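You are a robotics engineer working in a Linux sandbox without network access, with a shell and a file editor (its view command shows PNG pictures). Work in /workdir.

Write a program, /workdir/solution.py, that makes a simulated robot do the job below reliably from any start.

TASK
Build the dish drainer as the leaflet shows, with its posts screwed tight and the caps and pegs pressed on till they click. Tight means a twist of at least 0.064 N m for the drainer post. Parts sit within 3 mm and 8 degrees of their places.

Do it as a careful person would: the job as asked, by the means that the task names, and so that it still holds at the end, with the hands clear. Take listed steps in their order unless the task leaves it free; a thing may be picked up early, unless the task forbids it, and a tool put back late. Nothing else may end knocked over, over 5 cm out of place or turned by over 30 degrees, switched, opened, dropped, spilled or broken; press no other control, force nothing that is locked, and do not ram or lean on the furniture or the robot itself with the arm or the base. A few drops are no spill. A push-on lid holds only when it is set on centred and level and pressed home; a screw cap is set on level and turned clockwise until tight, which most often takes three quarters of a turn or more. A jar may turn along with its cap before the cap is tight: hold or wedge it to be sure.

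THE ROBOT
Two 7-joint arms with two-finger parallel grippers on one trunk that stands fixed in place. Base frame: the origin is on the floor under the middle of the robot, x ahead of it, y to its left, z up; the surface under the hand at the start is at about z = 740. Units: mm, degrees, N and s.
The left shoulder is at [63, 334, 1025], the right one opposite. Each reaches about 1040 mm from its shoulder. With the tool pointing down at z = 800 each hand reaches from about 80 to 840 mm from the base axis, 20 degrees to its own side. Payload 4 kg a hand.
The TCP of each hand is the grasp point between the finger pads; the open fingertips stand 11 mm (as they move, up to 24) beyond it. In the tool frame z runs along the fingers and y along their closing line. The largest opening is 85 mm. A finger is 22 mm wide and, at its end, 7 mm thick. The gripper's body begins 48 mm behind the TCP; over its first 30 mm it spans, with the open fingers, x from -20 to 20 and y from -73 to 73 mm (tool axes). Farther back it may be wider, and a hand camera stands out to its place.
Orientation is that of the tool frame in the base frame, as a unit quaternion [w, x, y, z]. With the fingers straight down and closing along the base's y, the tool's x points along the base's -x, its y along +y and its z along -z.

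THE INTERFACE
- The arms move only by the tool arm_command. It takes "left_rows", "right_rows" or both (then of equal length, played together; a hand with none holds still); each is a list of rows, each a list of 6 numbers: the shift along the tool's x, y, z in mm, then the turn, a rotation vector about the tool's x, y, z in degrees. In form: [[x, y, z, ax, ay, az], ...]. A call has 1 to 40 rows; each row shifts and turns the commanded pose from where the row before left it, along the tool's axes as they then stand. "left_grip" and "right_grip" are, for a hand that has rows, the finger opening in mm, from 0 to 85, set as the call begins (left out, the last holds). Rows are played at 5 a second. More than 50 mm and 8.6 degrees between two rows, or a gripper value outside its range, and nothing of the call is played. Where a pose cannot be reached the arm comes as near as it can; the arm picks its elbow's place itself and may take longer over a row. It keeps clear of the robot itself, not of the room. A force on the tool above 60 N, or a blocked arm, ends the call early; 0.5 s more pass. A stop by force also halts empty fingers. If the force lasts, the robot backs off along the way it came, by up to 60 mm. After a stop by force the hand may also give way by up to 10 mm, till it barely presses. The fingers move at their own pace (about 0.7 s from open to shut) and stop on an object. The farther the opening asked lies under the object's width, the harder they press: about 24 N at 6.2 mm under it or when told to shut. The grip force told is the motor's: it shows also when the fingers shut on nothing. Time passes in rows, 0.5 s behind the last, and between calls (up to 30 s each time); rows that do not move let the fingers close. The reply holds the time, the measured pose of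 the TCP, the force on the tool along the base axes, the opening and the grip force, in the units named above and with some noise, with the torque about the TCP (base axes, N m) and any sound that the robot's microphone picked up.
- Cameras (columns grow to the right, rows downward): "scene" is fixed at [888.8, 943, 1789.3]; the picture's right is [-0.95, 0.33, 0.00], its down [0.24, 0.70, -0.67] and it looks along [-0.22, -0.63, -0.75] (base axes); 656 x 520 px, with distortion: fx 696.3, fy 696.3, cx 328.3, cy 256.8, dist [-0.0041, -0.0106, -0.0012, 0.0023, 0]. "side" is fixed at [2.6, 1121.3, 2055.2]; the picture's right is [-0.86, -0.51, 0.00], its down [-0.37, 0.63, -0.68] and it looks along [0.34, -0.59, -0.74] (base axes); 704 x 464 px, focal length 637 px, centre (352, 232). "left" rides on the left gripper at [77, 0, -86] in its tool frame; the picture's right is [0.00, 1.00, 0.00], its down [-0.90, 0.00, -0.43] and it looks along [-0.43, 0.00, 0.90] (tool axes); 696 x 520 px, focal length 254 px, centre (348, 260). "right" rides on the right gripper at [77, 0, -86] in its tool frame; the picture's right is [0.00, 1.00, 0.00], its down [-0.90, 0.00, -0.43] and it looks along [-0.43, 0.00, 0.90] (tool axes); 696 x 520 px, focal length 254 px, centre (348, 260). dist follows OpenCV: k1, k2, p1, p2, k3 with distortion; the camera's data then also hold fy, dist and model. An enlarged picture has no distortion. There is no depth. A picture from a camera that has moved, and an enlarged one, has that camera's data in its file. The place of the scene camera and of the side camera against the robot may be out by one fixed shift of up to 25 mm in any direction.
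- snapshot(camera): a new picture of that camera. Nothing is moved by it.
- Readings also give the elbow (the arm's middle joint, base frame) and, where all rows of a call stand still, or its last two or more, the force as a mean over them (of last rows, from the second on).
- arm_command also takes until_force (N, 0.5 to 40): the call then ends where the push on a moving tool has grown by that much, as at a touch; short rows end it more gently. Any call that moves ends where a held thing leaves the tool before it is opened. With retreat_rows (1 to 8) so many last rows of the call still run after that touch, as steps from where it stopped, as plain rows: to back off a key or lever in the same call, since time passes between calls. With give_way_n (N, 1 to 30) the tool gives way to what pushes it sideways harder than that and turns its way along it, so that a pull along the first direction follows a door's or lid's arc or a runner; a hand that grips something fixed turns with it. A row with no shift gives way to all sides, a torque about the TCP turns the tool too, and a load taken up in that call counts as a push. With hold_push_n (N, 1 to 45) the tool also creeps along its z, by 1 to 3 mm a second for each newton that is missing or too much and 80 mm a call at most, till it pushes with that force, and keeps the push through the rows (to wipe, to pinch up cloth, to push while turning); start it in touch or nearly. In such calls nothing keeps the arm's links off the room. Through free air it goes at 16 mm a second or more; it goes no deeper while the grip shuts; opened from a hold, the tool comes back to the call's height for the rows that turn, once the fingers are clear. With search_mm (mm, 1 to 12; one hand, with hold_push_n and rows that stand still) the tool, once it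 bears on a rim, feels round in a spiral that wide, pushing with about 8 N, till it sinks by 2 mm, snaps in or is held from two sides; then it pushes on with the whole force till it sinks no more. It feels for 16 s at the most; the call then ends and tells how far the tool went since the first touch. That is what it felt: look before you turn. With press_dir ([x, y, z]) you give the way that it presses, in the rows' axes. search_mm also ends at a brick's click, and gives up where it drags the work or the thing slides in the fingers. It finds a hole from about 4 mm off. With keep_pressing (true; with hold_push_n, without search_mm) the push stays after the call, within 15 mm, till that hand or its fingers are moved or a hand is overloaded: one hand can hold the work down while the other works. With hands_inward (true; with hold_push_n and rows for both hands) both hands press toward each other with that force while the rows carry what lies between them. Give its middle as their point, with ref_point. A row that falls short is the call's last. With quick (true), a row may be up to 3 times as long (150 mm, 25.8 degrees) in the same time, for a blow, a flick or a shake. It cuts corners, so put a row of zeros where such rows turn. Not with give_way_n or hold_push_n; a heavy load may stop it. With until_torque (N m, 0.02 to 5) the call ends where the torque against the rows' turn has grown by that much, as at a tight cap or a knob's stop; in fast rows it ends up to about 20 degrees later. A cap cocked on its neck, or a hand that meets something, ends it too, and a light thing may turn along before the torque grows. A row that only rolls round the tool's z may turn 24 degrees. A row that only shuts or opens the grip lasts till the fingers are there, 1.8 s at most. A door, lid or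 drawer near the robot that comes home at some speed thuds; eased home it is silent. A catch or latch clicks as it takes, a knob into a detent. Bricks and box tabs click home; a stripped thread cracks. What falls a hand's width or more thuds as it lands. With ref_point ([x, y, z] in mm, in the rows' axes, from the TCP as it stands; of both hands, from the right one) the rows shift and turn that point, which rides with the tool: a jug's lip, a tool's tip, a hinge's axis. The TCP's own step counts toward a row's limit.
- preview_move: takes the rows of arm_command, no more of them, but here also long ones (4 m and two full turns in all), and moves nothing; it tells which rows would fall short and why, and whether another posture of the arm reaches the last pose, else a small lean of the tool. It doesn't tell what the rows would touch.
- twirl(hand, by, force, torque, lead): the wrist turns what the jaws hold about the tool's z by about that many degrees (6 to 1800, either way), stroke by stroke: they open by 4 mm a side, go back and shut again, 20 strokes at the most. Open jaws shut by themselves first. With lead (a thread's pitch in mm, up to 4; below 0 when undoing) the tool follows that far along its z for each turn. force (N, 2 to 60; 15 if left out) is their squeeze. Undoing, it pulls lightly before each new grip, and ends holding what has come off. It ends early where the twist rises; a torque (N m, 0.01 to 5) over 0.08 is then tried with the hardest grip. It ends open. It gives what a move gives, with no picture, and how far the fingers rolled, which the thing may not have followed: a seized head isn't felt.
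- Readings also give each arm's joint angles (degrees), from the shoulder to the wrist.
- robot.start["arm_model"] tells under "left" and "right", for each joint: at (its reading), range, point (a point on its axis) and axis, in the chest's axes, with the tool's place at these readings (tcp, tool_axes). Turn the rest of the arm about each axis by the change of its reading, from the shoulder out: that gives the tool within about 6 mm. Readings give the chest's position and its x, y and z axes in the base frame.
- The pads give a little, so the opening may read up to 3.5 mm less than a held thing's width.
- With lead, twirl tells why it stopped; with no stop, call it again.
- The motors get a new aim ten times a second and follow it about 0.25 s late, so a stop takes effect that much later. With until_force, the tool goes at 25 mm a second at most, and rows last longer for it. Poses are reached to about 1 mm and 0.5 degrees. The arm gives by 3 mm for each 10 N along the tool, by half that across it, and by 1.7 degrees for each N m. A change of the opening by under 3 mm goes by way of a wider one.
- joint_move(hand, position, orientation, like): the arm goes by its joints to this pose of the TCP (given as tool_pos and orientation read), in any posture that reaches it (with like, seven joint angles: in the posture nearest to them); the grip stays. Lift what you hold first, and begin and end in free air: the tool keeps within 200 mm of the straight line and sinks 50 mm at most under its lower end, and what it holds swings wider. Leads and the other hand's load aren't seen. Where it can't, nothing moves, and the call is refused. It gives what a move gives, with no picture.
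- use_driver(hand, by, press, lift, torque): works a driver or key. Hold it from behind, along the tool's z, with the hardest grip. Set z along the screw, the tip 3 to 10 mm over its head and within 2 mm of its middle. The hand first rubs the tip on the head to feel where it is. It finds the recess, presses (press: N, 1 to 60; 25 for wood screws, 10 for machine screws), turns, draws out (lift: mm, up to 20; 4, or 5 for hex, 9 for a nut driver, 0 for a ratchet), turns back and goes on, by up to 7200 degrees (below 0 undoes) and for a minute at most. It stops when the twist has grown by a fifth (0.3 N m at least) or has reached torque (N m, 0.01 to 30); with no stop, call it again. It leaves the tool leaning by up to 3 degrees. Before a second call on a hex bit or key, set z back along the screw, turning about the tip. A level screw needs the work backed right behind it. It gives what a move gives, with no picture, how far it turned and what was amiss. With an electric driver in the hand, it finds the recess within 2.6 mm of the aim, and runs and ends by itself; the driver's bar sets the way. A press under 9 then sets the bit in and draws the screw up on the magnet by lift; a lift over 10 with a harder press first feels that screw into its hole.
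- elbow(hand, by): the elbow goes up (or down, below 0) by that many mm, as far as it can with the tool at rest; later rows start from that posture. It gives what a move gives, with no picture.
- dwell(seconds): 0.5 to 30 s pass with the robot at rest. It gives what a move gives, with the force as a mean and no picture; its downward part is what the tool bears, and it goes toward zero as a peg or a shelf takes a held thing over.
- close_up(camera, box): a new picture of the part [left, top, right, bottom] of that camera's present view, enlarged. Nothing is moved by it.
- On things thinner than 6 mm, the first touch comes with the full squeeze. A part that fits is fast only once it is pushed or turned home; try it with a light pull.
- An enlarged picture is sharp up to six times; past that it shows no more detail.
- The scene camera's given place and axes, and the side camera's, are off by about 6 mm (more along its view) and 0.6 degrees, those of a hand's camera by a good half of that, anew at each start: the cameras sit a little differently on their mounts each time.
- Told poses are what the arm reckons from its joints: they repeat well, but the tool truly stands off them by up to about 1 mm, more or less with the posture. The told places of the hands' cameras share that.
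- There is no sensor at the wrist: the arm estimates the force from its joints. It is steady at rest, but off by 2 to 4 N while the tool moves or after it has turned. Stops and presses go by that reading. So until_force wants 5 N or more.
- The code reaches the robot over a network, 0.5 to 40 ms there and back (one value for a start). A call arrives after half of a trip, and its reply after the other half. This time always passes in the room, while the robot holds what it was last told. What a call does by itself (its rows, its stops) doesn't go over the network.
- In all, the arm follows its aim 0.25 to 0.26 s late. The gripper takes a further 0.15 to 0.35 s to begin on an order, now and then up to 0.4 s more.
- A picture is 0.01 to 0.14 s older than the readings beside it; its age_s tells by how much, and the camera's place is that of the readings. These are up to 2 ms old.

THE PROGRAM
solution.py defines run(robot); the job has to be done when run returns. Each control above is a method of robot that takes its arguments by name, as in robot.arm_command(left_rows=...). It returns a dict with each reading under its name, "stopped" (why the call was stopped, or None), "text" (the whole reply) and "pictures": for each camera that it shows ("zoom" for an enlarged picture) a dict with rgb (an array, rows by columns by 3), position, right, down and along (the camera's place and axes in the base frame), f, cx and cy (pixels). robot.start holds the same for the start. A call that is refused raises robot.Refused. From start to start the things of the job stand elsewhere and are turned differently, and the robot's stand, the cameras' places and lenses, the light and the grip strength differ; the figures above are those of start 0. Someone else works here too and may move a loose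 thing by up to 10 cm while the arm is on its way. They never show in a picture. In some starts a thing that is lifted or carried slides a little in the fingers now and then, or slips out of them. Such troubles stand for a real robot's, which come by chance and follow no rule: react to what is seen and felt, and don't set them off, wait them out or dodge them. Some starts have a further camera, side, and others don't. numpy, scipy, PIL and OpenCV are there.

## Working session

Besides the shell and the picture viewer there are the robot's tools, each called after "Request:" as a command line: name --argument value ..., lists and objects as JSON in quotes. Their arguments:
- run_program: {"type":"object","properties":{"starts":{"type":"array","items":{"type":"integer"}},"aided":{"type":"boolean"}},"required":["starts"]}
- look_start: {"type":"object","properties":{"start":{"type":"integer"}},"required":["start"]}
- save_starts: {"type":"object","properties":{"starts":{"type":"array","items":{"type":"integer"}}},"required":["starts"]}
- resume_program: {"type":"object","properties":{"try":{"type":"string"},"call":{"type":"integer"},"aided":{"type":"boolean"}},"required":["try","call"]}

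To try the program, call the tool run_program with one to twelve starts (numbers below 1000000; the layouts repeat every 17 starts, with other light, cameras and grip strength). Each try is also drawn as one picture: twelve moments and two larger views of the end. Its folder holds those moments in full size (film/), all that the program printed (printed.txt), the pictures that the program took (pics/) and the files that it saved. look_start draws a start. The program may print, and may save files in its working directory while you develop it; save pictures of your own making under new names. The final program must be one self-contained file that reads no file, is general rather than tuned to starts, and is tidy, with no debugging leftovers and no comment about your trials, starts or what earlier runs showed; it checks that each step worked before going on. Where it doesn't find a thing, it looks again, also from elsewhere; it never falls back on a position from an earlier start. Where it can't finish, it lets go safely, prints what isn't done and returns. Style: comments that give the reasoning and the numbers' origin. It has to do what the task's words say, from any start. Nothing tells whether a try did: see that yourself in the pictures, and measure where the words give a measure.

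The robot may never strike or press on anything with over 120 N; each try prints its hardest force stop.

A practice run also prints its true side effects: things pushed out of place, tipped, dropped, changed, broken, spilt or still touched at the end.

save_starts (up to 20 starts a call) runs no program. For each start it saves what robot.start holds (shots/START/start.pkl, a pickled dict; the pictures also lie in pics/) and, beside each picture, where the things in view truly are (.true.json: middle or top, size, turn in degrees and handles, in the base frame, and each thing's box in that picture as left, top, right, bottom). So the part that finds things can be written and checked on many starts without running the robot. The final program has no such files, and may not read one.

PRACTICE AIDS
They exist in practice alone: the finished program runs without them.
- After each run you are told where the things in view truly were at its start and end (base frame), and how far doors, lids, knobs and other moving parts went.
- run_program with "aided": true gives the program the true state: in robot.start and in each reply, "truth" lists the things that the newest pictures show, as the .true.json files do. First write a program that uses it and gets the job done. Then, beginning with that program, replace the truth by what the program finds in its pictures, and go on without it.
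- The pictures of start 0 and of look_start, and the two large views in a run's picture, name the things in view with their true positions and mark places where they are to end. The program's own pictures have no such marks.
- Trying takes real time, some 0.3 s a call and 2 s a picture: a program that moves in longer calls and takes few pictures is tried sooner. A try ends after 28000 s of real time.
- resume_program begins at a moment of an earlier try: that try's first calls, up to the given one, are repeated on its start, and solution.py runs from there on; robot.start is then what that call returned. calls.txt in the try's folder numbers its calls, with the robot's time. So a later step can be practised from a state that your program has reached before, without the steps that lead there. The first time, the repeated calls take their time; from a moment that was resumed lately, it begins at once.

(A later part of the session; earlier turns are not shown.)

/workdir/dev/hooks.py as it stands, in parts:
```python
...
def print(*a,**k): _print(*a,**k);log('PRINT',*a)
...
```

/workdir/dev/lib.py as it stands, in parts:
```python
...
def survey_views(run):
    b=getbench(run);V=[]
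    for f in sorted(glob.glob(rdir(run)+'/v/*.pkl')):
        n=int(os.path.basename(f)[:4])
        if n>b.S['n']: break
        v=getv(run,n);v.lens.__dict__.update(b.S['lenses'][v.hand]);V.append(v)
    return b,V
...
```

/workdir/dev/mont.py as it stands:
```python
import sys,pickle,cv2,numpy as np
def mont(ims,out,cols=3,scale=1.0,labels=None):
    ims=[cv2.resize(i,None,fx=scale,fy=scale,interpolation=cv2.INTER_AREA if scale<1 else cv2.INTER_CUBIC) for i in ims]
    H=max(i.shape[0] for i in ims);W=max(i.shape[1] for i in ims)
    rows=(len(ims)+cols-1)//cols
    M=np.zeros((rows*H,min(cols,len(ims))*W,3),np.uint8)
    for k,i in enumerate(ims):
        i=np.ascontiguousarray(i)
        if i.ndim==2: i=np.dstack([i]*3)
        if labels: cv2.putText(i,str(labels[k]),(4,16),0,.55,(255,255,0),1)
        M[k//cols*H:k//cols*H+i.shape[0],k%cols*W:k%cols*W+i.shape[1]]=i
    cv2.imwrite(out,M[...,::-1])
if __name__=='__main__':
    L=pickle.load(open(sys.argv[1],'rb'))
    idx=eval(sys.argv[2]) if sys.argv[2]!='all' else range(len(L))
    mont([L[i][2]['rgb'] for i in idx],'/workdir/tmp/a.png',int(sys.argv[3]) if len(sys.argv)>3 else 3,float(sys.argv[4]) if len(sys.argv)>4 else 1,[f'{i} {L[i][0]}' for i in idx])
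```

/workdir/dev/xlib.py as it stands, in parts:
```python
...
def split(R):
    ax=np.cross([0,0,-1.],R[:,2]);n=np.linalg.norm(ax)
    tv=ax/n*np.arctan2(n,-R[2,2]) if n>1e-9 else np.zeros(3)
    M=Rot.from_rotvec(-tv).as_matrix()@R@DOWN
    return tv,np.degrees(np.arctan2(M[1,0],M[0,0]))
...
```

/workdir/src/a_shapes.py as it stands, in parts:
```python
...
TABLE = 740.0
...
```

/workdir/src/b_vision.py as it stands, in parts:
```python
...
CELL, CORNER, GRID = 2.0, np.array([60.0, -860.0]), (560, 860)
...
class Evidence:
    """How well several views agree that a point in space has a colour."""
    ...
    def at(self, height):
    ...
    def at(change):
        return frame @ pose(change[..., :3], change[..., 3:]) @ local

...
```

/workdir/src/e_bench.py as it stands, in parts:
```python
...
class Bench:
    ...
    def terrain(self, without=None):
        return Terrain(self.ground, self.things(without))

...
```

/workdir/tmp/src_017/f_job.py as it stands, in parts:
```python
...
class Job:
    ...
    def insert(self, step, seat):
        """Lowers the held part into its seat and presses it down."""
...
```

View /workdir/tmp/a.png

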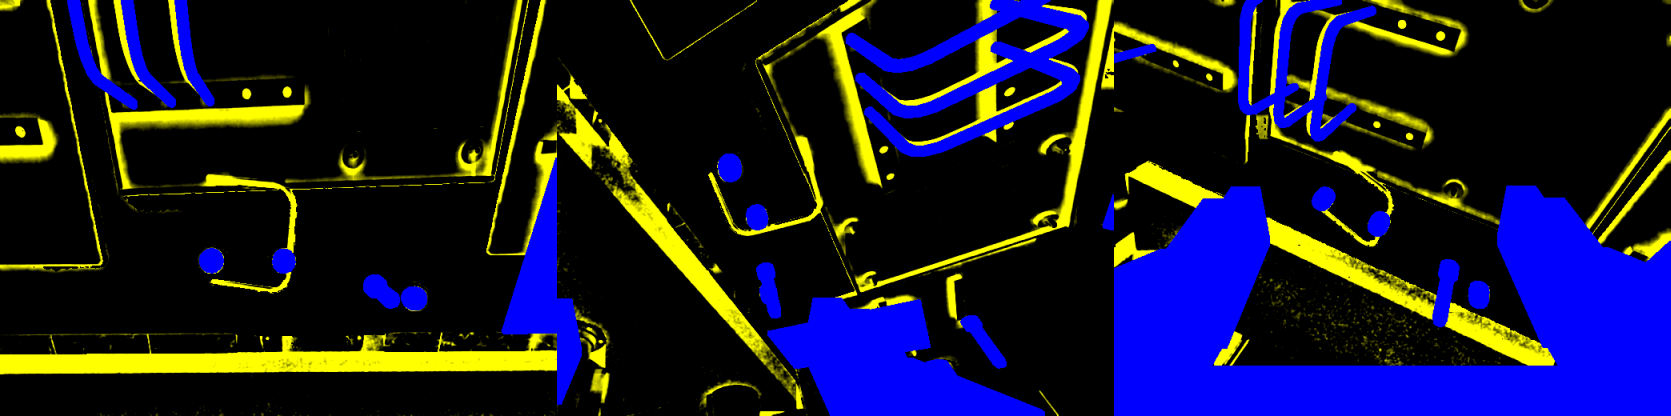

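```bash
cd /workdir && cat > dev/t50.py <<'EOF'
exec(open('/workdir/dev/lib.py').read())
ims=[];lab=[];seen=set()
for d in sorted(glob.glob('/workdir/runs/01[2-7]*'))[::-1]:
    run=os.path.basename(d);s=int(run.split('start')[1])
    if s in seen or not glob.glob(d+'/state*.gz'): continue
    try: b,V=survey_views(run)
    except Exception as e: print(run,e);continue
    if len(V)<6: continue
    seen.add(s)
    g=Evidence(V,'table').at(TABLE)
    im=np.zeros(GRID+(3,),np.uint8);im[...,1]=np.uint8(np.clip(g,0,1)*200);im[...,2]=b.table*120
    im[...,0]=np.uint8(np.clip(b.terrain().heights-TABLE,0,100)*2.5)
    r=cv2.findContours(b.table,cv2.RETR_EXTERNAL,cv2.CHAIN_APPROX_SIMPLE)[0][0]
    P=CORNER+CELL*r[:,0,::-1];print(run,P.min(0),P.max(0),cv2.minAreaRect(P.astype(np.float32)))
    ims.append(np.ascontiguousarray(im[::-1,::-1]));lab.append(run)
mont(ims,'/workdir/tmp/a.png',4,.5,lab)
EOF
python3 dev/t50.py
```

```text
017_start9 [ 190. -730.] [1014.  690.] ((602.0000610351562, -20.00006103515625), (1419.999755859375, 823.9998779296875), 90.0)
017_start8 [ 240. -632.] [1064.  788.] ((652.0, 78.0), (1420.0, 824.0), 90.0)
017_start5 [ 188. -826.] [1014.  590.] ((601.0, -118.0), (1416.0, 826.0), 90.0)
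017_start2 [ 156. -630.] [1016.  790.] ((585.9999389648438, 79.99993896484375), (859.9998779296875, 1419.999755859375), -0.0)
016_start50 [ 292. -732.] [1114.  688.] ((702.9999389648438, -22.00006103515625), (1419.999755859375, 821.9998779296875), 90.0)
016_start31 [ 242. -834.] [1066.  588.] ((653.9999389648438, -123.0001220703125), (823.9998779296875, 1421.999755859375), -0.0)
016_start23 [ 190. -678.] [1178.  738.] ((684.0, 30.0), (1416.0, 988.0), 90.0)
016_start18 [ 294. -828.] [1114.  590.] ((704.0, -119.0), (1418.0, 820.0), 90.0)
015_start21 [ 190. -778.] [1014.  640.] ((602.0, -69.0), (1418.0, 824.0), 90.0)
014_start33 [ 294. -732.] [1116.  692.] ((704.9998779296875, -20.00006103515625), (821.9998779296875, 1423.999755859375), 0.0)
014_start24 [ 188. -630.] [1018.  790.] ((602.9999389648438, 79.99993896484375), (829.9998779296875, 1419.999755859375), -0.0)
014_start20 [ 194. -778.] [1018.  644.] ((606.0, -67.0), (1422.0, 824.0), 90.0)
014_start17 [ 392. -678.] [1178.  738.] ((785.0, 30.0), (1416.0, 786.0), 90.0)
013_start3 [ 154. -778.] [1014.  642.] ((584.0000610351562, -68.0001220703125), (1419.999755859375, 859.9998779296875), 90.0)
013_start11 [ 292. -732.] [1116.  690.] ((703.9998779296875, -21.00006103515625), (823.9998779296875, 1421.999755859375), -0.0)
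```

View /workdir/tmp/a.png

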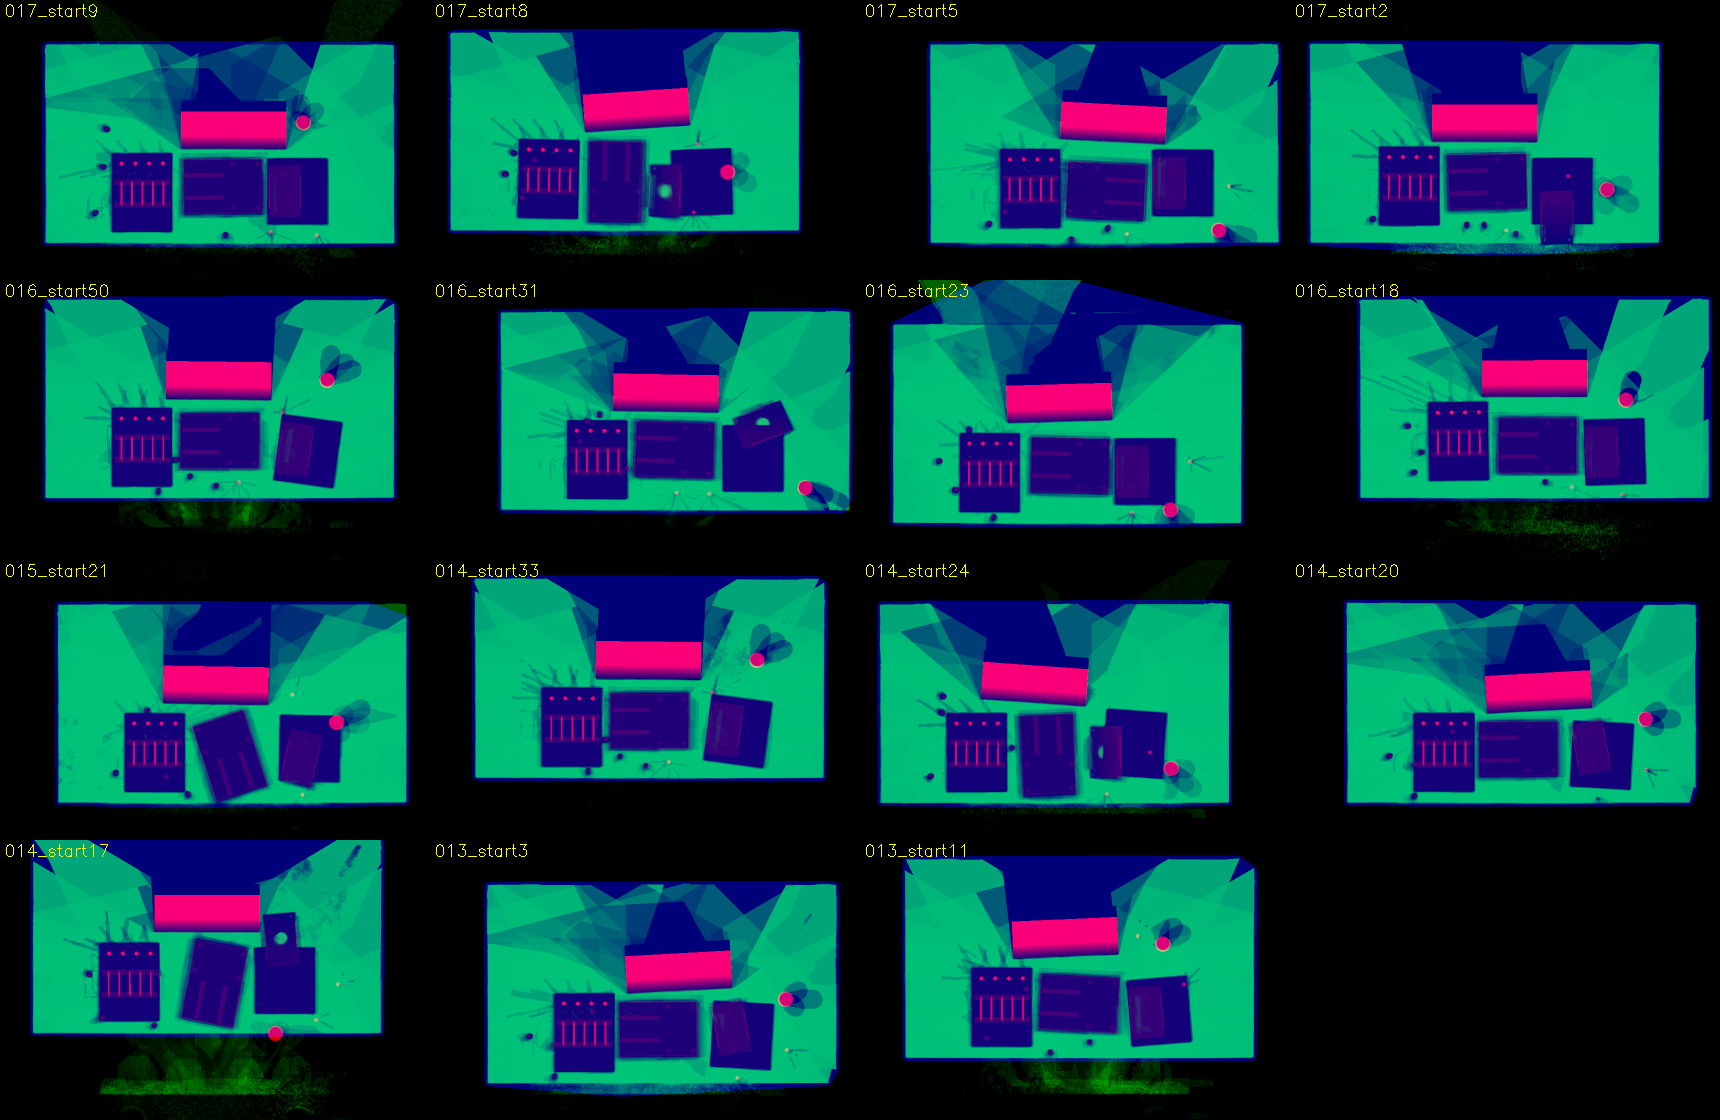

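```bash
cd /workdir && grep -h -n "stopped\|force" runs/017_start2/log.txt runs/017_start9/log.txt | grep "!!" | cut -c1-260 | head -20; grep -l "above 60\|stopped" runs/01[2-6]*/log.txt | head; python3 - <<'EOF'
import sys;sys.path.insert(0,'/workdir/dev')
from mont import mont
from PIL import Image;import numpy as np,glob
ims=[];lab=[]
for s in (2,9,5,6,0,14):
    for c in ('scene','side'):
        f=glob.glob(f'/workdir/shots/{s}/pics/*_{c}.png')
        if f: ims.append(np.array(Image.open(f[0]).convert('RGB')));lab.append(f'{s} {c}')
mont(ims,'/workdir/tmp/a.png',4,.65,lab)
EOF
```

```text
214: 133  188.6 l take/take 5  [431.2 336.9 860.7] y180 t[ 0. -0.] F [1.5, 0.6, -3.5] w 0.0 21.6 j7 18 ey 279 j1 18 !! stopped in row 5 (left hand): the held thing left the tool; the commanded pose is now the measured one
246: 155  216.1 r travel/travel 7  [511.1 -96.4 947. ] y-168 t[29.  7.] F [-1.1, -6.8, 4.5] w 85.2 0.2 j7 25 ey -254 j1 21 !! stopped in row 3 (left hand): the held thing left the tool; the commanded pose is now the measured one
802: 599  957.4 r travel/travel 3 {'right_grip': 85.0} [ 574.9 -630.7 1054.9] y153 t[-1. -9.] F [-1.4, 2.0, -1.6] w 85.2 0.1 j7 25 ey -384 j1 -10 !! stops so far: 1, the hardest at 71 N | stopped in row 3 (right hand): the force on the tool passed its limit at
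808: 603  960.6 r travel/travel 4 {'right_grip': 85.0} [ 533.  -627.9 1013.7] y153 t[ 1. -3.] F [-0.5, -0.1, -1.6] w 85.2 0.1 j7 28 ey -379 j1 -9 !! stops so far: 2, the hardest at 71 N | stopped in row 3 (right hand): the force on the tool passed its limit at
938: 717 1178.3 r travel/travel 4 {'right_grip': 85.0} [ 830.5 -595.7  924.7] y112 t[  5. -32.] F [-0.1, 0.6, 0.3] w 85.2 0.1 j7 -19 ey -402 j1 -9 !! stops so far: 3, the hardest at 71 N | stopped in row 4 (right hand): the arm was blocked (hand on something o
798: 594  972.3 r travel/travel 1 {'right_grip': 85.0} [ 841.8 -708.3  922.1] y90 t[ -3. -36.] F [0.6, 5.4, 3.2] w 85.2 0.1 j7 -49 ey -519 j1 -28 !! stops so far: 1 | stopped in row 1 (right hand): the arm was blocked (hand on something outside); the commanded
804: 598  976.9 r travel/travel 3 {'right_grip': 85.0} [ 796.5 -727.   883. ] y-178 t[  1. -36.] F [-1.0, 9.4, 4.2] w 82.0 0.7 j7 42 ey -588 j1 -42 !! stops so far: 2, the hardest at 60 N | stopped in row 3 (right hand): the force on the tool passed its limit 
runs/013_start11/log.txt
runs/013_start3/log.txt
runs/014_start17/log.txt
runs/014_start20/log.txt
runs/014_start24/log.txt
runs/014_start33/log.txt
runs/015_start21/log.txt
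runs/015_start23/log.txt
runs/015_start31/log.txt
runs/016_start18/log.txt
```

View /workdir/tmp/a.png

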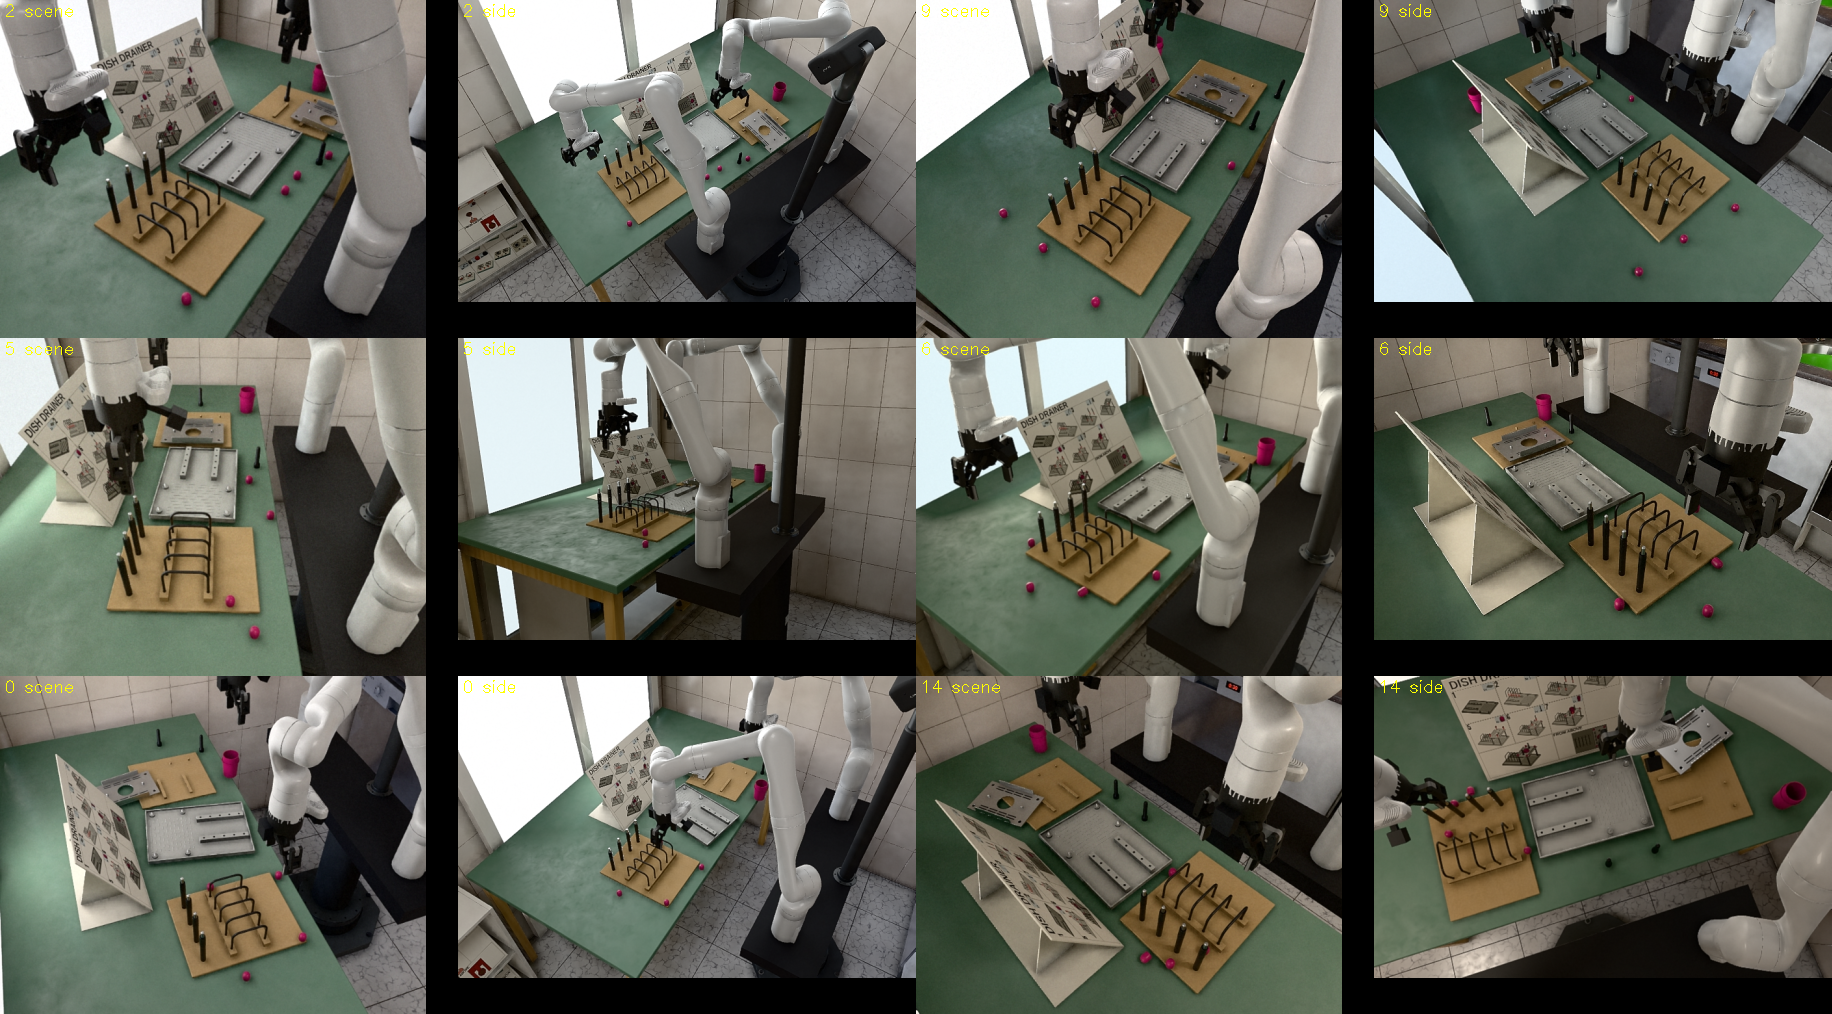

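```bash
cd /workdir && grep -H "meet" runs/01*/log.txt | sed 's/runs.//; s/.log.txt//' | cut -c1-330 | awk '{k=$1; c[k]++; if (c[k]<=7) print}' | head -60
```

```text
014_start20:1006 1366.9 l travel/move 3  [ 224.9 -368.9  876.5] y136 t[-7. -7.] F [1.0, 0.0, -1.1] w 32.3 0.1 j7 -43 ey -21 !! left hand out of reach, approached as far as the arm can: row 1 (row 1: the arm would meet the other arm; short by 26.0 mm and 0.0 degrees)
014_start20:1014 1376.5 l travel/move 3  [ 227.2 -369.7  836.7] y136 t[-7. -7.] F [0.7, -1.1, -1.3] w 12.5 34.6 j7 -44 ey -28 !! left hand out of reach, approached as far as the arm can: row 1 (row 1: the arm would meet the other arm; short by 14.0 mm and 0.0 degrees)
014_start20:1015 1377.2 l travel/move 12  [ 227.2 -369.7  836.5] y136 t[-7. -7.] F [0.4, -1.4, 0.3] w 12.5 35.2 j7 -44 ey -27 !! left hand out of reach, approached as far as the arm can: row 1 (row 1: the arm would meet the other arm; short by 37.0 mm and 0.0 degrees)
014_start20:1017 1378.7 l travel/move 2  [ 227.2 -369.7  836.4] y136 t[-7. -7.] F [1.2, -1.1, -0.7] w 12.5 34.5 j7 -44 ey -27 !! left hand out of reach, approached as far as the arm can: row 1 (row 1: the arm would meet the other arm; short by 37.0 mm and 0.0 degrees)
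014_start20:1018 1379.4 l travel/move 12  [ 227.2 -369.7  836.4] y136 t[-7. -7.] F [1.2, -0.7, -0.3] w 12.5 35.0 j7 -44 ey -27 !! left hand out of reach, approached as far as the arm can: row 1 (row 1: the arm would meet the other arm; short by 37.0 mm and 0.0 degrees)
014_start20:1020 1381.0 l travel/move 2  [ 227.2 -369.7  836.5] y136 t[-7. -7.] F [0.6, 0.0, 0.0] w 12.5 34.5 j7 -44 ey -27 !! left hand out of reach, approached as far as the arm can: row 1 (row 1: the arm would meet the other arm; short by 37.0 mm and 0.0 degrees)
014_start20:1021 1381.7 l travel/move 12  [ 227.2 -369.7  836.4] y136 t[-7. -7.] F [1.0, -0.2, -0.3] w 12.5 34.3 j7 -44 ey -27 !! left hand out of reach, approached as far as the arm can: row 1 (row 1: the arm would meet the other arm; short by 37.0 mm and 0.0 degrees)
015_start23: 594  862.1 r travel/move 6 {'right_grip': 85.0} [232.4 194.6 898.7] y-130 t[ 0. -0.] F [0.3, -0.5, 1.6] w 85.0 0.1 j7 -19 ey -73 !! right hand out of reach, approached as far as the arm can: row 6 (row 6: the arm would meet the other arm; short by 73.0 mm and 10.0 degrees) | the right wrist leant on something, up to
015_start23: 596  864.4 r travel/move 1 {'right_grip': 85.0} [232.4 194.6 898.8] y-130 t[ 0. -0.] F [0.2, -0.6, 1.7] w 85.0 0.0 j7 -19 ey -73 !! right hand out of reach, approached as far as the arm can: row 1 (row 1: the arm would meet the other arm; short by 73.0 mm and 10.0 degrees)
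015_start23: 598  866.0 r travel/move 1 {'right_grip': 85.0} [232.4 194.5 898.8] y-130 t[ 0. -0.] F [0.3, -0.4, 1.7] w 85.0 0.1 j7 -19 ey -73 !! right hand out of reach, approached as far as the arm can: row 1 (row 1: the arm would meet the other arm; short by 74.0 mm and 10.0 degrees)
015_start23: 600  867.6 r travel/move 1 {'right_grip': 85.0} [232.5 194.6 898.8] y-130 t[ 0. -0.] F [-0.2, -0.2, 1.3] w 85.0 0.0 j7 -19 ey -73 !! right hand out of reach, approached as far as the arm can: row 1 (row 1: the arm would meet the other arm; short by 73.0 mm and 10.0 degrees)
015_start23: 602  869.2 r travel/move 1 {'right_grip': 85.0} [232.4 194.5 898.8] y-130 t[ 0. -0.] F [-0.1, -0.3, 1.5] w 85.0 0.1 j7 -19 ey -73 !! right hand out of reach, approached as far as the arm can: row 1 (row 1: the arm would meet the other arm; short by 73.0 mm and 10.0 degrees)
015_start23: 604  870.7 r travel/move 1 {'right_grip': 85.0} [232.4 194.6 898.8] y-130 t[ 0. -0.] F [-0.4, -0.6, 1.5] w 85.0 0.1 j7 -19 ey -73 !! right hand out of reach, approached as far as the arm can: row 1 (row 1: the arm would meet the other arm; short by 73.0 mm and 10.0 degrees)
015_start23: 606  872.4 r travel/move 1 {'right_grip': 85.0} [232.4 194.6 898.8] y-130 t[ 0. -0.] F [-0.3, -0.6, 1.5] w 85.0 0.1 j7 -19 ey -73 !! right hand out of reach, approached as far as the arm can: row 1 (row 1: the arm would meet the other arm; short by 74.0 mm and 10.0 degrees)
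017_start8: 366  476.9 r travel/travel 12  [401.4 249.3 822.4] y49 t[ 21. -23.] F [1.7, 1.9, -0.1] w 6.0 34.1 j7 -138 ey 67 j1 103 !! right hand out of reach, approached as far as the arm can: row 6 (row 6: the arm would meet the robot's body; short by 10.0 mm and 7.0 degrees)
017_start8: 374  487.7 r settle/carry 3  [445.9 159.2 839.4] y179 t[ -1. -55.] F [1.7, 3.2, -0.2] w 6.0 34.3 j7 -26 ey 28 j1 102 !! right hand out of reach, approached as far as the arm can: row 2 (row 2: the arm would meet the robot's body; short by 9.0 mm and 0.0 degrees)
017_start8: 375  488.5 r settle/carry 2  [446.  158.8 838.9] y179 t[ -1. -55.] F [1.5, 2.6, -0.4] w 6.0 34.2 j7 -26 ey 28 j1 102 !! right hand out of reach, approached as far as the arm can: row 1 (row 1: the arm would meet the robot's body; short by 9.0 mm and 0.0 degrees)
017_start8: 376  489.2 r settle/carry 2  [446.  158.8 838.9] y179 t[ -1. -55.] F [1.4, 3.0, 0.0] w 6.0 34.2 j7 -26 ey 28 j1 102 !! right hand out of reach, approached as far as the arm can: row 1 (row 1: the arm would meet the robot's body; short by 8.0 mm and 0.0 degrees)
017_start8: 378  504.8 r press/insert 10 {'hold_push_n': 8, 'search_mm': 4} [445.8 158.8 836.9] y179 t[ -1. -55.] F [-0.8, -0.3, -0.4] w 6.0 33.8 j7 -26 ey 27 j1 102 !! right hand out of reach, approached as far as the arm can: row 1, 2, 3, 4, 5, 6, 7, 8, 9, 10 (row 1: the arm would meet the robot's body; short by 0.0 mm and 0.0
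017_start8: 383  506.9 r settle/carry 3  [445.9 158.9 848.2] y179 t[ -1. -55.] F [-0.3, 1.0, -0.3] w 6.0 33.8 j7 -25 ey 33 j1 102 !! right hand out of reach, approached as far as the arm can: row 1 (row 1: the arm would meet the robot's body; short by 8.0 mm and 0.0 degrees)
017_start8: 384  507.7 r settle/carry 3  [446.  158.8 848.1] y179 t[ -1. -55.] F [0.1, 1.6, -0.6] w 6.0 34.6 j7 -25 ey 33 j1 102 !! right hand out of reach, approached as far as the arm can: row 1 (row 1: the arm would meet the robot's body; short by 9.0 mm and 0.0 degrees)
```

```bash
cd /workdir && grep -h "meet the robot" runs/0*/log.txt | cut -c1-150 | awk '{print $1,$3,$4,$5,$6,$7,$8,$9,$10,$11,$12,$13,$14,$15}' | head -40; python3 dev/lg.py 017_start8 340 420 a | cut -c1-200 | head -120
```

```text
366 r travel/travel 12 [401.4 249.3 822.4] y49 t[ 21. -23.] F [1.7, 1.9,
374 r settle/carry 3 [445.9 159.2 839.4] y179 t[ -1. -55.] F [1.7, 3.2,
375 r settle/carry 2 [446. 158.8 838.9] y179 t[ -1. -55.] F [1.5, 2.6,
376 r settle/carry 2 [446. 158.8 838.9] y179 t[ -1. -55.] F [1.4, 3.0,
378 r press/insert 10 {'hold_push_n': 8, 'search_mm': 4} [445.8 158.8 836.9] y179 t[ -1.
383 r settle/carry 3 [445.9 158.9 848.2] y179 t[ -1. -55.] F [-0.3, 1.0,
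384 r settle/carry 3 [446. 158.8 848.1] y179 t[ -1. -55.] F [0.1, 1.6,
385 r settle/carry 3 [446. 158.9 848.2] y179 t[ -1. -55.] F [0.4, 2.0,
387 r press/insert 10 {'hold_push_n': 8, 'search_mm': 4} [446.1 158.5 837. ] y179 t[
392 r settle/carry 3 [446.1 158.8 839.4] y179 t[ -1. -55.] F [-0.9, -0.9,
393 r settle/carry 2 [446.1 158.7 839.2] y179 t[ -1. -55.] F [-1.1, -1.0,
394 r settle/carry 2 [446.1 158.7 839.3] y179 t[ -1. -55.] F [-1.2, -1.4,
396 r press/insert 10 {'hold_push_n': 8, 'search_mm': 4} [446.2 158.9 836.3] y179 t[ -1.
401 r settle/carry 3 [446.1 159.1 847.1] y179 t[ -1. -55.] F [-0.5, -2.1,
402 r settle/carry 3 [446.2 159.1 847.4] y179 t[ -1. -55.] F [-0.4, -2.6,
403 r settle/carry 3 [446.2 159. 847.3] y179 t[ -1. -55.] F [-0.9, -2.5,
405 r press/insert 10 {'hold_push_n': 8, 'search_mm': 4} [446.5 158.9 834. ] y179 t[
410 r settle/carry 3 [446.6 158.8 837.9] y179 t[ -1. -55.] F [2.0, 2.1,
411 r settle/carry 2 [446.7 158.7 838. ] y179 t[ -1. -55.] F [1.7,
412 r settle/carry 2 [446.7 158.7 838. ] y179 t[ -1. -55.] F [1.9,
414 r press/insert 10 {'hold_push_n': 8, 'search_mm': 4} [446.5 158.8 837. ] y179 t[
419 r settle/carry 3 [446.2 158.4 839.7] y179 t[ -1. -55.] F [-1.7, 0.4,
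420 r settle/carry 2 [446. 158.7 840. ] y179 t[ -1. -55.] F [-1.6,
421 r settle/carry 2 [446. 158.7 840. ] y179 t[ -1. -55.] F [-1.4,
423 r press/insert 10 {'hold_push_n': 8, 'search_mm': 4} [445.9 158.8 832.8] y179 t[ -1.
473 r travel/travel 12 [400.4 256.8 824.7] y24 t[ 24. -21.] F [-1.0, 0.7,
481 r settle/carry 3 [445.6 158.1 849.6] y180 t[ -0. -55.] F [-1.1, 2.7,
482 r settle/carry 3 [445.6 158.1 849.6] y180 t[ -0. -55.] F [-1.1, 2.5,
483 r settle/carry 3 [445.6 158.1 849.6] y180 t[ -0. -55.] F [-1.3, 2.5,
485 r press/insert 10 {'hold_push_n': 8, 'search_mm': 4} [445.8 158.1 846.4] y180 t[ -0.
489 r settle/carry 3 [445.8 158.1 846.4] y180 t[ -0. -55.] F [2.0, 0.1,
490 r settle/carry 3 [445.8 158. 846.4] y180 t[ -0. -55.] F [1.9, 0.6,
491 r settle/carry 3 [445.8 158.1 846.4] y180 t[ -0. -55.] F [2.1, 0.7,
493 r press/insert 10 {'hold_push_n': 8, 'search_mm': 4} [445.8 158.1 846.4] y180 t[ -0.
497 r settle/carry 3 [445.8 158.1 846.4] y180 t[ -0. -55.] F [-2.9, -0.9,
498 r settle/carry 3 [445.8 158.1 846.4] y180 t[ -0. -55.] F [-2.3, -0.6,
499 r settle/carry 3 [445.8 158.1 846.4] y180 t[ -0. -55.] F [-1.9, -0.6,
501 r press/insert 10 {'hold_push_n': 8, 'search_mm': 4} [445.8 158.1 846.4] y180 t[ -0.
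505 r settle/carry 3 [445.8 158.1 846.4] y180 t[ -0. -55.] F [0.7, 0.2,
506 r settle/carry 3 [445.8 158. 846.4] y180 t[ -0. -55.] F [0.4, -0.1,
341 l travel/travel 4 {'left_grip': 85.0} [292.7 112.7 882.5] y60 t[16. -9.] F [1.0, 0.1, -0.8] w 85.2 0.1 j7 40 ey 221 j1 46
342 l travel/travel 3 [292. 113.4 883.3] y60 t[16. -9.] F [1.4, 0.8, -1.4] w 85.2 0.0 j7 40 ey 222 j1 46
343  fit#84 examine hoop [340, 343] a0.91 n335 c [380. 109.6 754.9] lean 90.4 d [-0.3 -1.4 -0.3] [0.4 1.3 -1.2]
343  fit#85 at_rest hoop [340, 343] a0.86 n320 c [379.9 109.6 755. ] lean 90.1 d [-0.1 -0. -0. ] [0.1 0.1 -0.1]
343  > examine True hoop c[379.9 109.6 755. ] lean 90 yaw -1
343  > plan ('right', (26.5), True, '[424.6 92. 778.1] y89 t[35. -1.]', '[45. 23.2 57.2] [94.2 -94.2 49. ]', 20) 0s
344 l travel/travel 8 [348.7 451.6 1018.8] y-180 t[-0. -0.] F [-0.8, -1.2, 0.6] w 85.2 0.0 j7 24 ey 336 j1 -2
345 l travel/travel 3 [350.3 450.1 1019.8] y180 t[0. 0.] F [-0.3, -0.7, 1.1] w 85.2 0.0 j7 24 ey 336 j1 -1
346 r travel/travel 4 {'right_grip': 26.0} [386.8 -175.3 895. ] y134 t[17. -0.] F [0.7, -1.3, -2.5] w 26.4 0.0 j7 -24 ey -262 j1 33
347 r travel/travel 4 {'right_grip': 26.0} [425.2 92.2 878.7] y89 t[35. -1.] F [0.3, -2.5, -2.4] w 26.4 0.0 j7 -68 ey -150 j1 49
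348 r travel/travel 9 [424.3 92. 799.4] y88 t[35. -1.] F [0.0, -0.7, -2.8] w 26.4 0.0 j7 -50 ey -128 j1 45
349  fit#86 take hoop [349] a0.82 n202 c [380.9 110. 755. ] lean 90.3 d [1. 0.3 -0.1] [0.2 -0.1 -0. ]
350 r settle/take 2 [426.2 92.9 798.2] y89 t[35. -1.] F [1.7, -1.6, -1.9] w 26.4 0.1 j7 -50 ey -127 j1 45
351 r settle/take 2 [425. 92.3 799.2] y88 t[36. -1.] F [-1.3, -2.8, -4.1] w 26.4 0.0 j7 -49 ey -129 j1 44
352 r lower/take 5 [425.5 91.7 778.2] y88 t[36. -1.] F [2.0, 2.3, 2.3] w 26.4 0.0 j7 -45 ey -119 j1 44
353 r set_fingers/take 1 {'right_grip': 0.0} [425.4 91.7 778.1] y88 t[36. -1.] F [1.7, 1.9, 2.1] w 6.0 33.9 j7 -45 ey -119 j1 44
354 r take/take 5 [425. 91.8 801.8] y88 t[36. -1.] F [1.2, 1.0, 0.2] w 6.0 34.4 j7 -50 ey -128 j1 45
355 l travel/travel 1 [350. 449.7 1019.9] y180 t[0. 0.] F [0.3, -0.3, 0.5] w 85.2 0.1 j7 24 ey 336 j1 -1
356 l travel/travel 3 [350. 449.8 1020. ] y-180 t[-0. -0.] F [0.1, -0.3, -0.1] w 85.2 0.0 j7 24 ey 336 j1 -1
357 r travel/travel 2 [424.9 91.4 831.2] y88 t[36. -1.] F [1.0, 1.7, -0.2] w 6.0 34.1 j7 -56 ey -139 j1 46
358 r travel/travel 6 [434.3 234.6 822.9] y53 t[31. -9.] F [2.2, 1.4, 0.4] w 6.0 34.3 j7 -119 ey -28 j1 70
359 r travel/travel 5 [424.2 310.8 834.4] y17 t[26. -15.] F [1.2, 1.8, 0.8] w 6.0 34.0 j7 -175 ey 69 j1 92 !! right hand out of reach, approached as far as the arm can: row 5 (row 5: joint 7 at its en
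360 r travel/travel 6 [424.4 310.1 834.2] y17 t[26. -15.] F [0.9, 1.8, 1.7] w 6.0 34.1 j7 -175 ey 69 j1 92 !! right hand out of reach, approached as far as the arm can: row 1 (row 1: joint 7 at its en
361 r travel/travel 10 [424.5 310.1 834.3] y17 t[26. -15.] F [0.9, 2.0, 2.0] w 6.0 34.1 j7 -175 ey 69 j1 92 !! right hand out of reach, approached as far as the arm can: row 1 (row 1: joint 7 at its e
362 r travel/travel 15 [424. 310. 834.5] y16 t[26. -15.] F [1.8, 3.5, 1.9] w 6.0 34.3 j7 -175 ey 65 j1 92 !! right hand out of reach, approached as far as the arm can: row 1 (row 1: joint 7 at its end
363 r travel/travel 19 [422.1 309.7 834.5] y16 t[26. -15.] F [2.5, 2.2, 1.7] w 6.0 34.3 j7 -175 ey 68 j1 92 !! right hand out of reach, approached as far as the arm can: row 1 (row 1: joint 7 at its e
364 r travel/travel 24 [423.3 309.4 835.1] y16 t[26. -15.] F [2.1, 2.6, 0.1] w 6.0 33.7 j7 -176 ey 66 j1 92 !! right hand out of reach, approached as far as the arm can: row 1 (row 1: joint 7 at its e
365 r travel/travel elbow [423.2 309.3 834.6] y15 t[26. -15.] F [0.6, 1.4, 1.4] w 6.0 34.4 j7 -176 ey 64 j1 92 !! right hand out of reach, approached as far as the arm can: row 1
366 r travel/travel 12 [401.4 249.3 822.4] y49 t[21. -23.] F [1.7, 1.9, -0.1] w 6.0 34.1 j7 -138 ey 67 j1 103 !! right hand out of reach, approached as far as the arm can: row 6 (row 6: the arm would 
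367 r travel/travel 19 [444.5 159.7 873.9] y179 t[-1. -55.] F [1.1, 1.4, 1.2] w 6.0 33.6 j7 -24 ey 42 j1 102
368 r travel/travel 5 [446.3 159.1 850.6] y179 t[-1. -55.] F [1.6, 3.0, 0.6] w 6.0 34.0 j7 -25 ey 32 j1 102
369 l travel/travel 4 {'left_grip': 85.0} [566.9 333.3 937.1] y165 t[-34. 10.] F [-1.4, -0.3, -2.4] w 85.2 0.1 j7 45 ey 396 j1 -12
370 l travel/travel 3 [567.8 334.5 939.6] y165 t[-35. 9.] F [-1.4, 1.0, -2.3] w 85.2 0.1 j7 46 ey 399 j1 -12
373  fit#87 base_in drainer [371] a0.86 n110 c [454.4 113.8 751. ] lean 0.0 d [0.2 -0.5 0.1] [-0. 0. 0.2]
373  fit#88 base_in drainer [373] a0.85 n169 c [454.3 114.3 751.2] lean 0.0 d [0.2 -0. 0.3] [0. 0. 0.1]
373  fit#89 look_at_held hoop [372, 373] a0.89 n253 c [468.9 114.3 834.4] lean 0.4 d [0.3 -0.6 -0.3] [0.6 0.2 -0.1]
374 r settle/carry 3 [445.9 159.2 839.4] y179 t[-1. -55.] F [1.7, 3.2, -0.2] w 6.0 34.3 j7 -26 ey 28 j1 102 !! right hand out of reach, approached as far as the arm can: row 2 (row 2: the arm would me
375 r settle/carry 2 [446. 158.8 838.9] y179 t[-1. -55.] F [1.5, 2.6, -0.4] w 6.0 34.2 j7 -26 ey 28 j1 102 !! right hand out of reach, approached as far as the arm can: row 1 (row 1: the arm would mee
376 r settle/carry 2 [446. 158.8 838.9] y179 t[-1. -55.] F [1.4, 3.0, 0.0] w 6.0 34.2 j7 -26 ey 28 j1 102 !! right hand out of reach, approached as far as the arm can: row 1 (row 1: the arm would meet
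377 r lower/insert 13 [446. 158.9 838.9] y179 t[-1. -55.] F [-0.6, 1.2, -0.7] w 6.0 34.0 j7 -26 ey 28 j1 102
378 r press/insert 10 {'hold_push_n': 8, 'search_mm': 4} [445.8 158.8 836.9] y179 t[-1. -55.] F [-0.8, -0.3, -0.4] w 6.0 33.8 j7 -26 ey 27 j1 102 !! right hand out of reach, approached as far as the a
379 r settle/rise 3 [446.1 158.7 849.9] y179 t[-1. -55.] F [0.6, 0.0, -1.9] w 6.0 34.1 j7 -25 ey 33 j1 102
382  fit#90 base_in drainer [380] a0.86 n115 c [454.8 113.9 751. ] lean 0.0 d [0.4 0. 0.1] [-0. 0. 0.1]
382  fit#91 base_in drainer [382] a0.82 n163 c [454.4 114.2 751.2] lean 0.0 d [0. 0.4 0.3] [0. 0. -0.1]
382  fit#92 look_at_held hoop [381, 382] a0.91 n257 c [468.8 113.9 833.4] lean 0.1 d [-0.1 -0.1 0.2] [0.1 0.1 0.2]
383 r settle/carry 3 [445.9 158.9 848.2] y179 t[-1. -55.] F [-0.3, 1.0, -0.3] w 6.0 33.8 j7 -25 ey 33 j1 102 !! right hand out of reach, approached as far as the arm can: row 1 (row 1: the arm would m
384 r settle/carry 3 [446. 158.8 848.1] y179 t[-1. -55.] F [0.1, 1.6, -0.6] w 6.0 34.6 j7 -25 ey 33 j1 102 !! right hand out of reach, approached as far as the arm can: row 1 (row 1: the arm would mee
385 r settle/carry 3 [446. 158.9 848.2] y179 t[-1. -55.] F [0.4, 2.0, -0.5] w 6.0 33.8 j7 -25 ey 33 j1 102 !! right hand out of reach, approached as far as the arm can: row 1 (row 1: the arm would mee
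386 r lower/insert 16 [445.9 158.7 843.4] y179 t[-1. -55.] F [-1.7, -1.9, -0.5] w 6.0 34.2 j7 -26 ey 28 j1 101
387 r press/insert 10 {'hold_push_n': 8, 'search_mm': 4} [446.1 158.5 837. ] y179 t[-1. -55.] F [-1.3, -2.7, -0.5] w 6.0 34.0 j7 -26 ey 27 j1 102 !! right hand out of reach, approached as far as the a
388 r settle/rise 3 [446. 158.7 849.4] y179 t[-1. -55.] F [0.1, -2.9, 0.3] w 6.0 34.3 j7 -25 ey 32 j1 102
391  fit#93 base_in drainer [389] a0.85 n111 c [454.6 113.8 750.9] lean 0.0 d [-0.2 -0.1 0. ] [-0. 0. -0.]
391  fit#94 base_in drainer [391] a0.87 n173 c [454.4 114.2 751.2] lean 0.0 d [-0.4 0.3 0.3] [0. 0. -0.2]
391  fit#95 look_at_held hoop [390, 391] a0.87 n248 c [468.6 113.9 833. ] lean 0.1 d [0. 0. -0.2] [-0.1 -0. 0. ]
392 r settle/carry 3 [446.1 158.8 839.4] y179 t[-1. -55.] F [-0.9, -0.9, -1.0] w 6.0 33.6 j7 -26 ey 29 j1 102 !! right hand out of reach, approached as far as the arm can: row 2 (row 2: the arm would 
393 r settle/carry 2 [446.1 158.7 839.2] y179 t[-1. -55.] F [-1.1, -1.0, -1.4] w 6.0 33.9 j7 -26 ey 29 j1 102 !! right hand out of reach, approached as far as the arm can: row 1 (row 1: the arm would 
394 r settle/carry 2 [446.1 158.7 839.3] y179 t[-1. -55.] F [-1.2, -1.4, -1.2] w 6.0 34.2 j7 -26 ey 29 j1 102 !! right hand out of reach, approached as far as the arm can: row 1 (row 1: the arm would 
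395 r lower/insert 13 [446.3 158.9 838.2] y179 t[-1. -55.] F [1.5, 0.5, -1.0] w 6.0 34.3 j7 -26 ey 28 j1 102
396 r press/insert 10 {'hold_push_n': 8, 'search_mm': 4} [446.2 158.9 836.3] y179 t[-1. -55.] F [1.1, -0.6, -1.5] w 6.0 34.1 j7 -26 ey 27 j1 102 !! right hand out of reach, approached as far as the ar
397 r settle/rise 3 [446.1 159.2 849.5] y179 t[-1. -55.] F [-0.2, 0.1, -0.2] w 6.0 34.1 j7 -25 ey 33 j1 102
400  fit#96 base_in drainer [398] a0.89 n116 c [454.6 113.9 751. ] lean 0.0 d [-0.1 0.2 0.1] [-0. 0. 0.]
400  fit#97 base_in drainer [400] a0.84 n167 c [454.4 114.2 751.1] lean 0.0 d [-0.2 0.4 0.2] [0. 0. -0.2]
400  fit#98 look_at_held hoop [399, 400] a0.90 n255 c [468.7 114.3 832.9] lean 0.2 d [-0.1 0.1 0.1] [0.1 0. 0.1]
401 r settle/carry 3 [446.1 159.1 847.1] y179 t[-1. -55.] F [-0.5, -2.1, 1.2] w 6.0 33.7 j7 -25 ey 32 j1 102 !! right hand out of reach, approached as far as the arm can: row 1 (row 1: the arm would m
402 r settle/carry 3 [446.2 159.1 847.4] y179 t[-1. -55.] F [-0.4, -2.6, 1.8] w 6.0 34.4 j7 -25 ey 32 j1 102 !! right hand out of reach, approached as far as the arm can: row 1 (row 1: the arm would m
403 r settle/carry 3 [446.2 159. 847.3] y179 t[-1. -55.] F [-0.9, -2.5, 2.2] w 6.0 33.9 j7 -25 ey 32 j1 102 !! right hand out of reach, approached as far as the arm can: row 1 (row 1: the arm would me
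404 r lower/insert 16 [446. 158.8 842.3] y179 t[-1. -55.] F [1.7, 1.5, -1.7] w 6.0 33.8 j7 -26 ey 28 j1 101
405 r press/insert 10 {'hold_push_n': 8, 'search_mm': 4} [446.5 158.9 834. ] y179 t[-1. -55.] F [0.9, 1.4, -2.3] w 6.0 34.0 j7 -27 ey 26 j1 102 !! right hand out of reach, approached as far as the arm
406 r settle/rise 3 [446.2 158.9 849.6] y179 t[-1. -55.] F [0.4, 2.2, -2.5] w 6.0 34.1 j7 -25 ey 32 j1 102
409  fit#99 base_in drainer [407] a0.89 n116 c [454.8 113.7 751.1] lean 0.0 d [0.3 -0.2 0.2] [-0. 0. 0.]
409  fit#100 base_in drainer [409] a0.81 n162 c [454.4 114.2 751.1] lean 0.0 d [-0.2 0.3 0.2] [0. 0. -0.2]
409  fit#101 look_at_held hoop [408, 409] a0.88 n248 c [468.9 113.9 832.7] lean 0.3 d [-0.2 0.1 0.2] [0. 0. 0.]
410 r settle/carry 3 [446.6 158.8 837.9] y179 t[-1. -55.] F [2.0, 2.1, -1.8] w 6.0 34.3 j7 -26 ey 28 j1 102 !! right hand out of reach, approached as far as the arm can: row 2 (row 2: the arm would me
411 r settle/carry 2 [446.7 158.7 838. ] y179 t[-1. -55.] F [1.7, 1.3, -1.9] w 6.0 34.1 j7 -26 ey 28 j1 102 !! right hand out of reach, approached as far as the arm can: row 1 (row 1: the arm would me
412 r settle/carry 2 [446.7 158.7 838. ] y179 t[-1. -55.] F [1.9, 1.2, -2.1] w 6.0 34.4 j7 -26 ey 28 j1 102 !! right hand out of reach, approached as far as the arm can: row 1 (row 1: the arm would me
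413 r lower/insert 12 [446.7 158.7 838. ] y179 t[-1. -55.] F [0.1, 0.3, 0.0] w 6.0 34.1 j7 -26 ey 28 j1 102
414 r press/insert 10 {'hold_push_n': 8, 'search_mm': 4} [446.5 158.8 837. ] y179 t[-1. -55.] F [-0.2, 0.3, 0.1] w 6.0 34.3 j7 -26 ey 28 j1 102 !! right hand out of reach, approached as far as the arm
415 r settle/rise 3 [446.1 158.6 849.7] y179 t[-1. -55.] F [-1.4, 0.8, -1.1] w 6.0 33.7 j7 -25 ey 33 j1 102
418  fit#102 base_in drainer [416] a0.85 n111 c [454.7 113.8 751. ] lean 0.0 d [-0.2 0. 0.1] [-0. 0. -0.]
418  fit#103 base_in drainer [418] a0.82 n165 c [454.4 114.3 751.2] lean 0.0 d [-0.4 0.6 0.3] [0. 0. -0.2]
418  fit#104 look_at_held hoop [417, 418] a0.90 n252 c [468.8 113.7 833. ] lean 0.4 d [0.1 -0.1 -0.1] [0.1 0.1 0.1]
419 r settle/carry 3 [446.2 158.4 839.7] y179 t[-1. -55.] F [-1.7, 0.4, 0.7] w 6.0 34.6 j7 -26 ey 27 j1 101 !! right hand out of reach, approached as far as the arm can: row 2 (row 2: the arm would me
420 r settle/carry 2 [446. 158.7 840. ] y179 t[-1. -55.] F [-1.6, 0.5, 0.7] w 6.0 33.7 j7 -26 ey 28 j1 101 !! right hand out of reach, approached as far as the arm can: row 1 (row 1: the arm would mee
```

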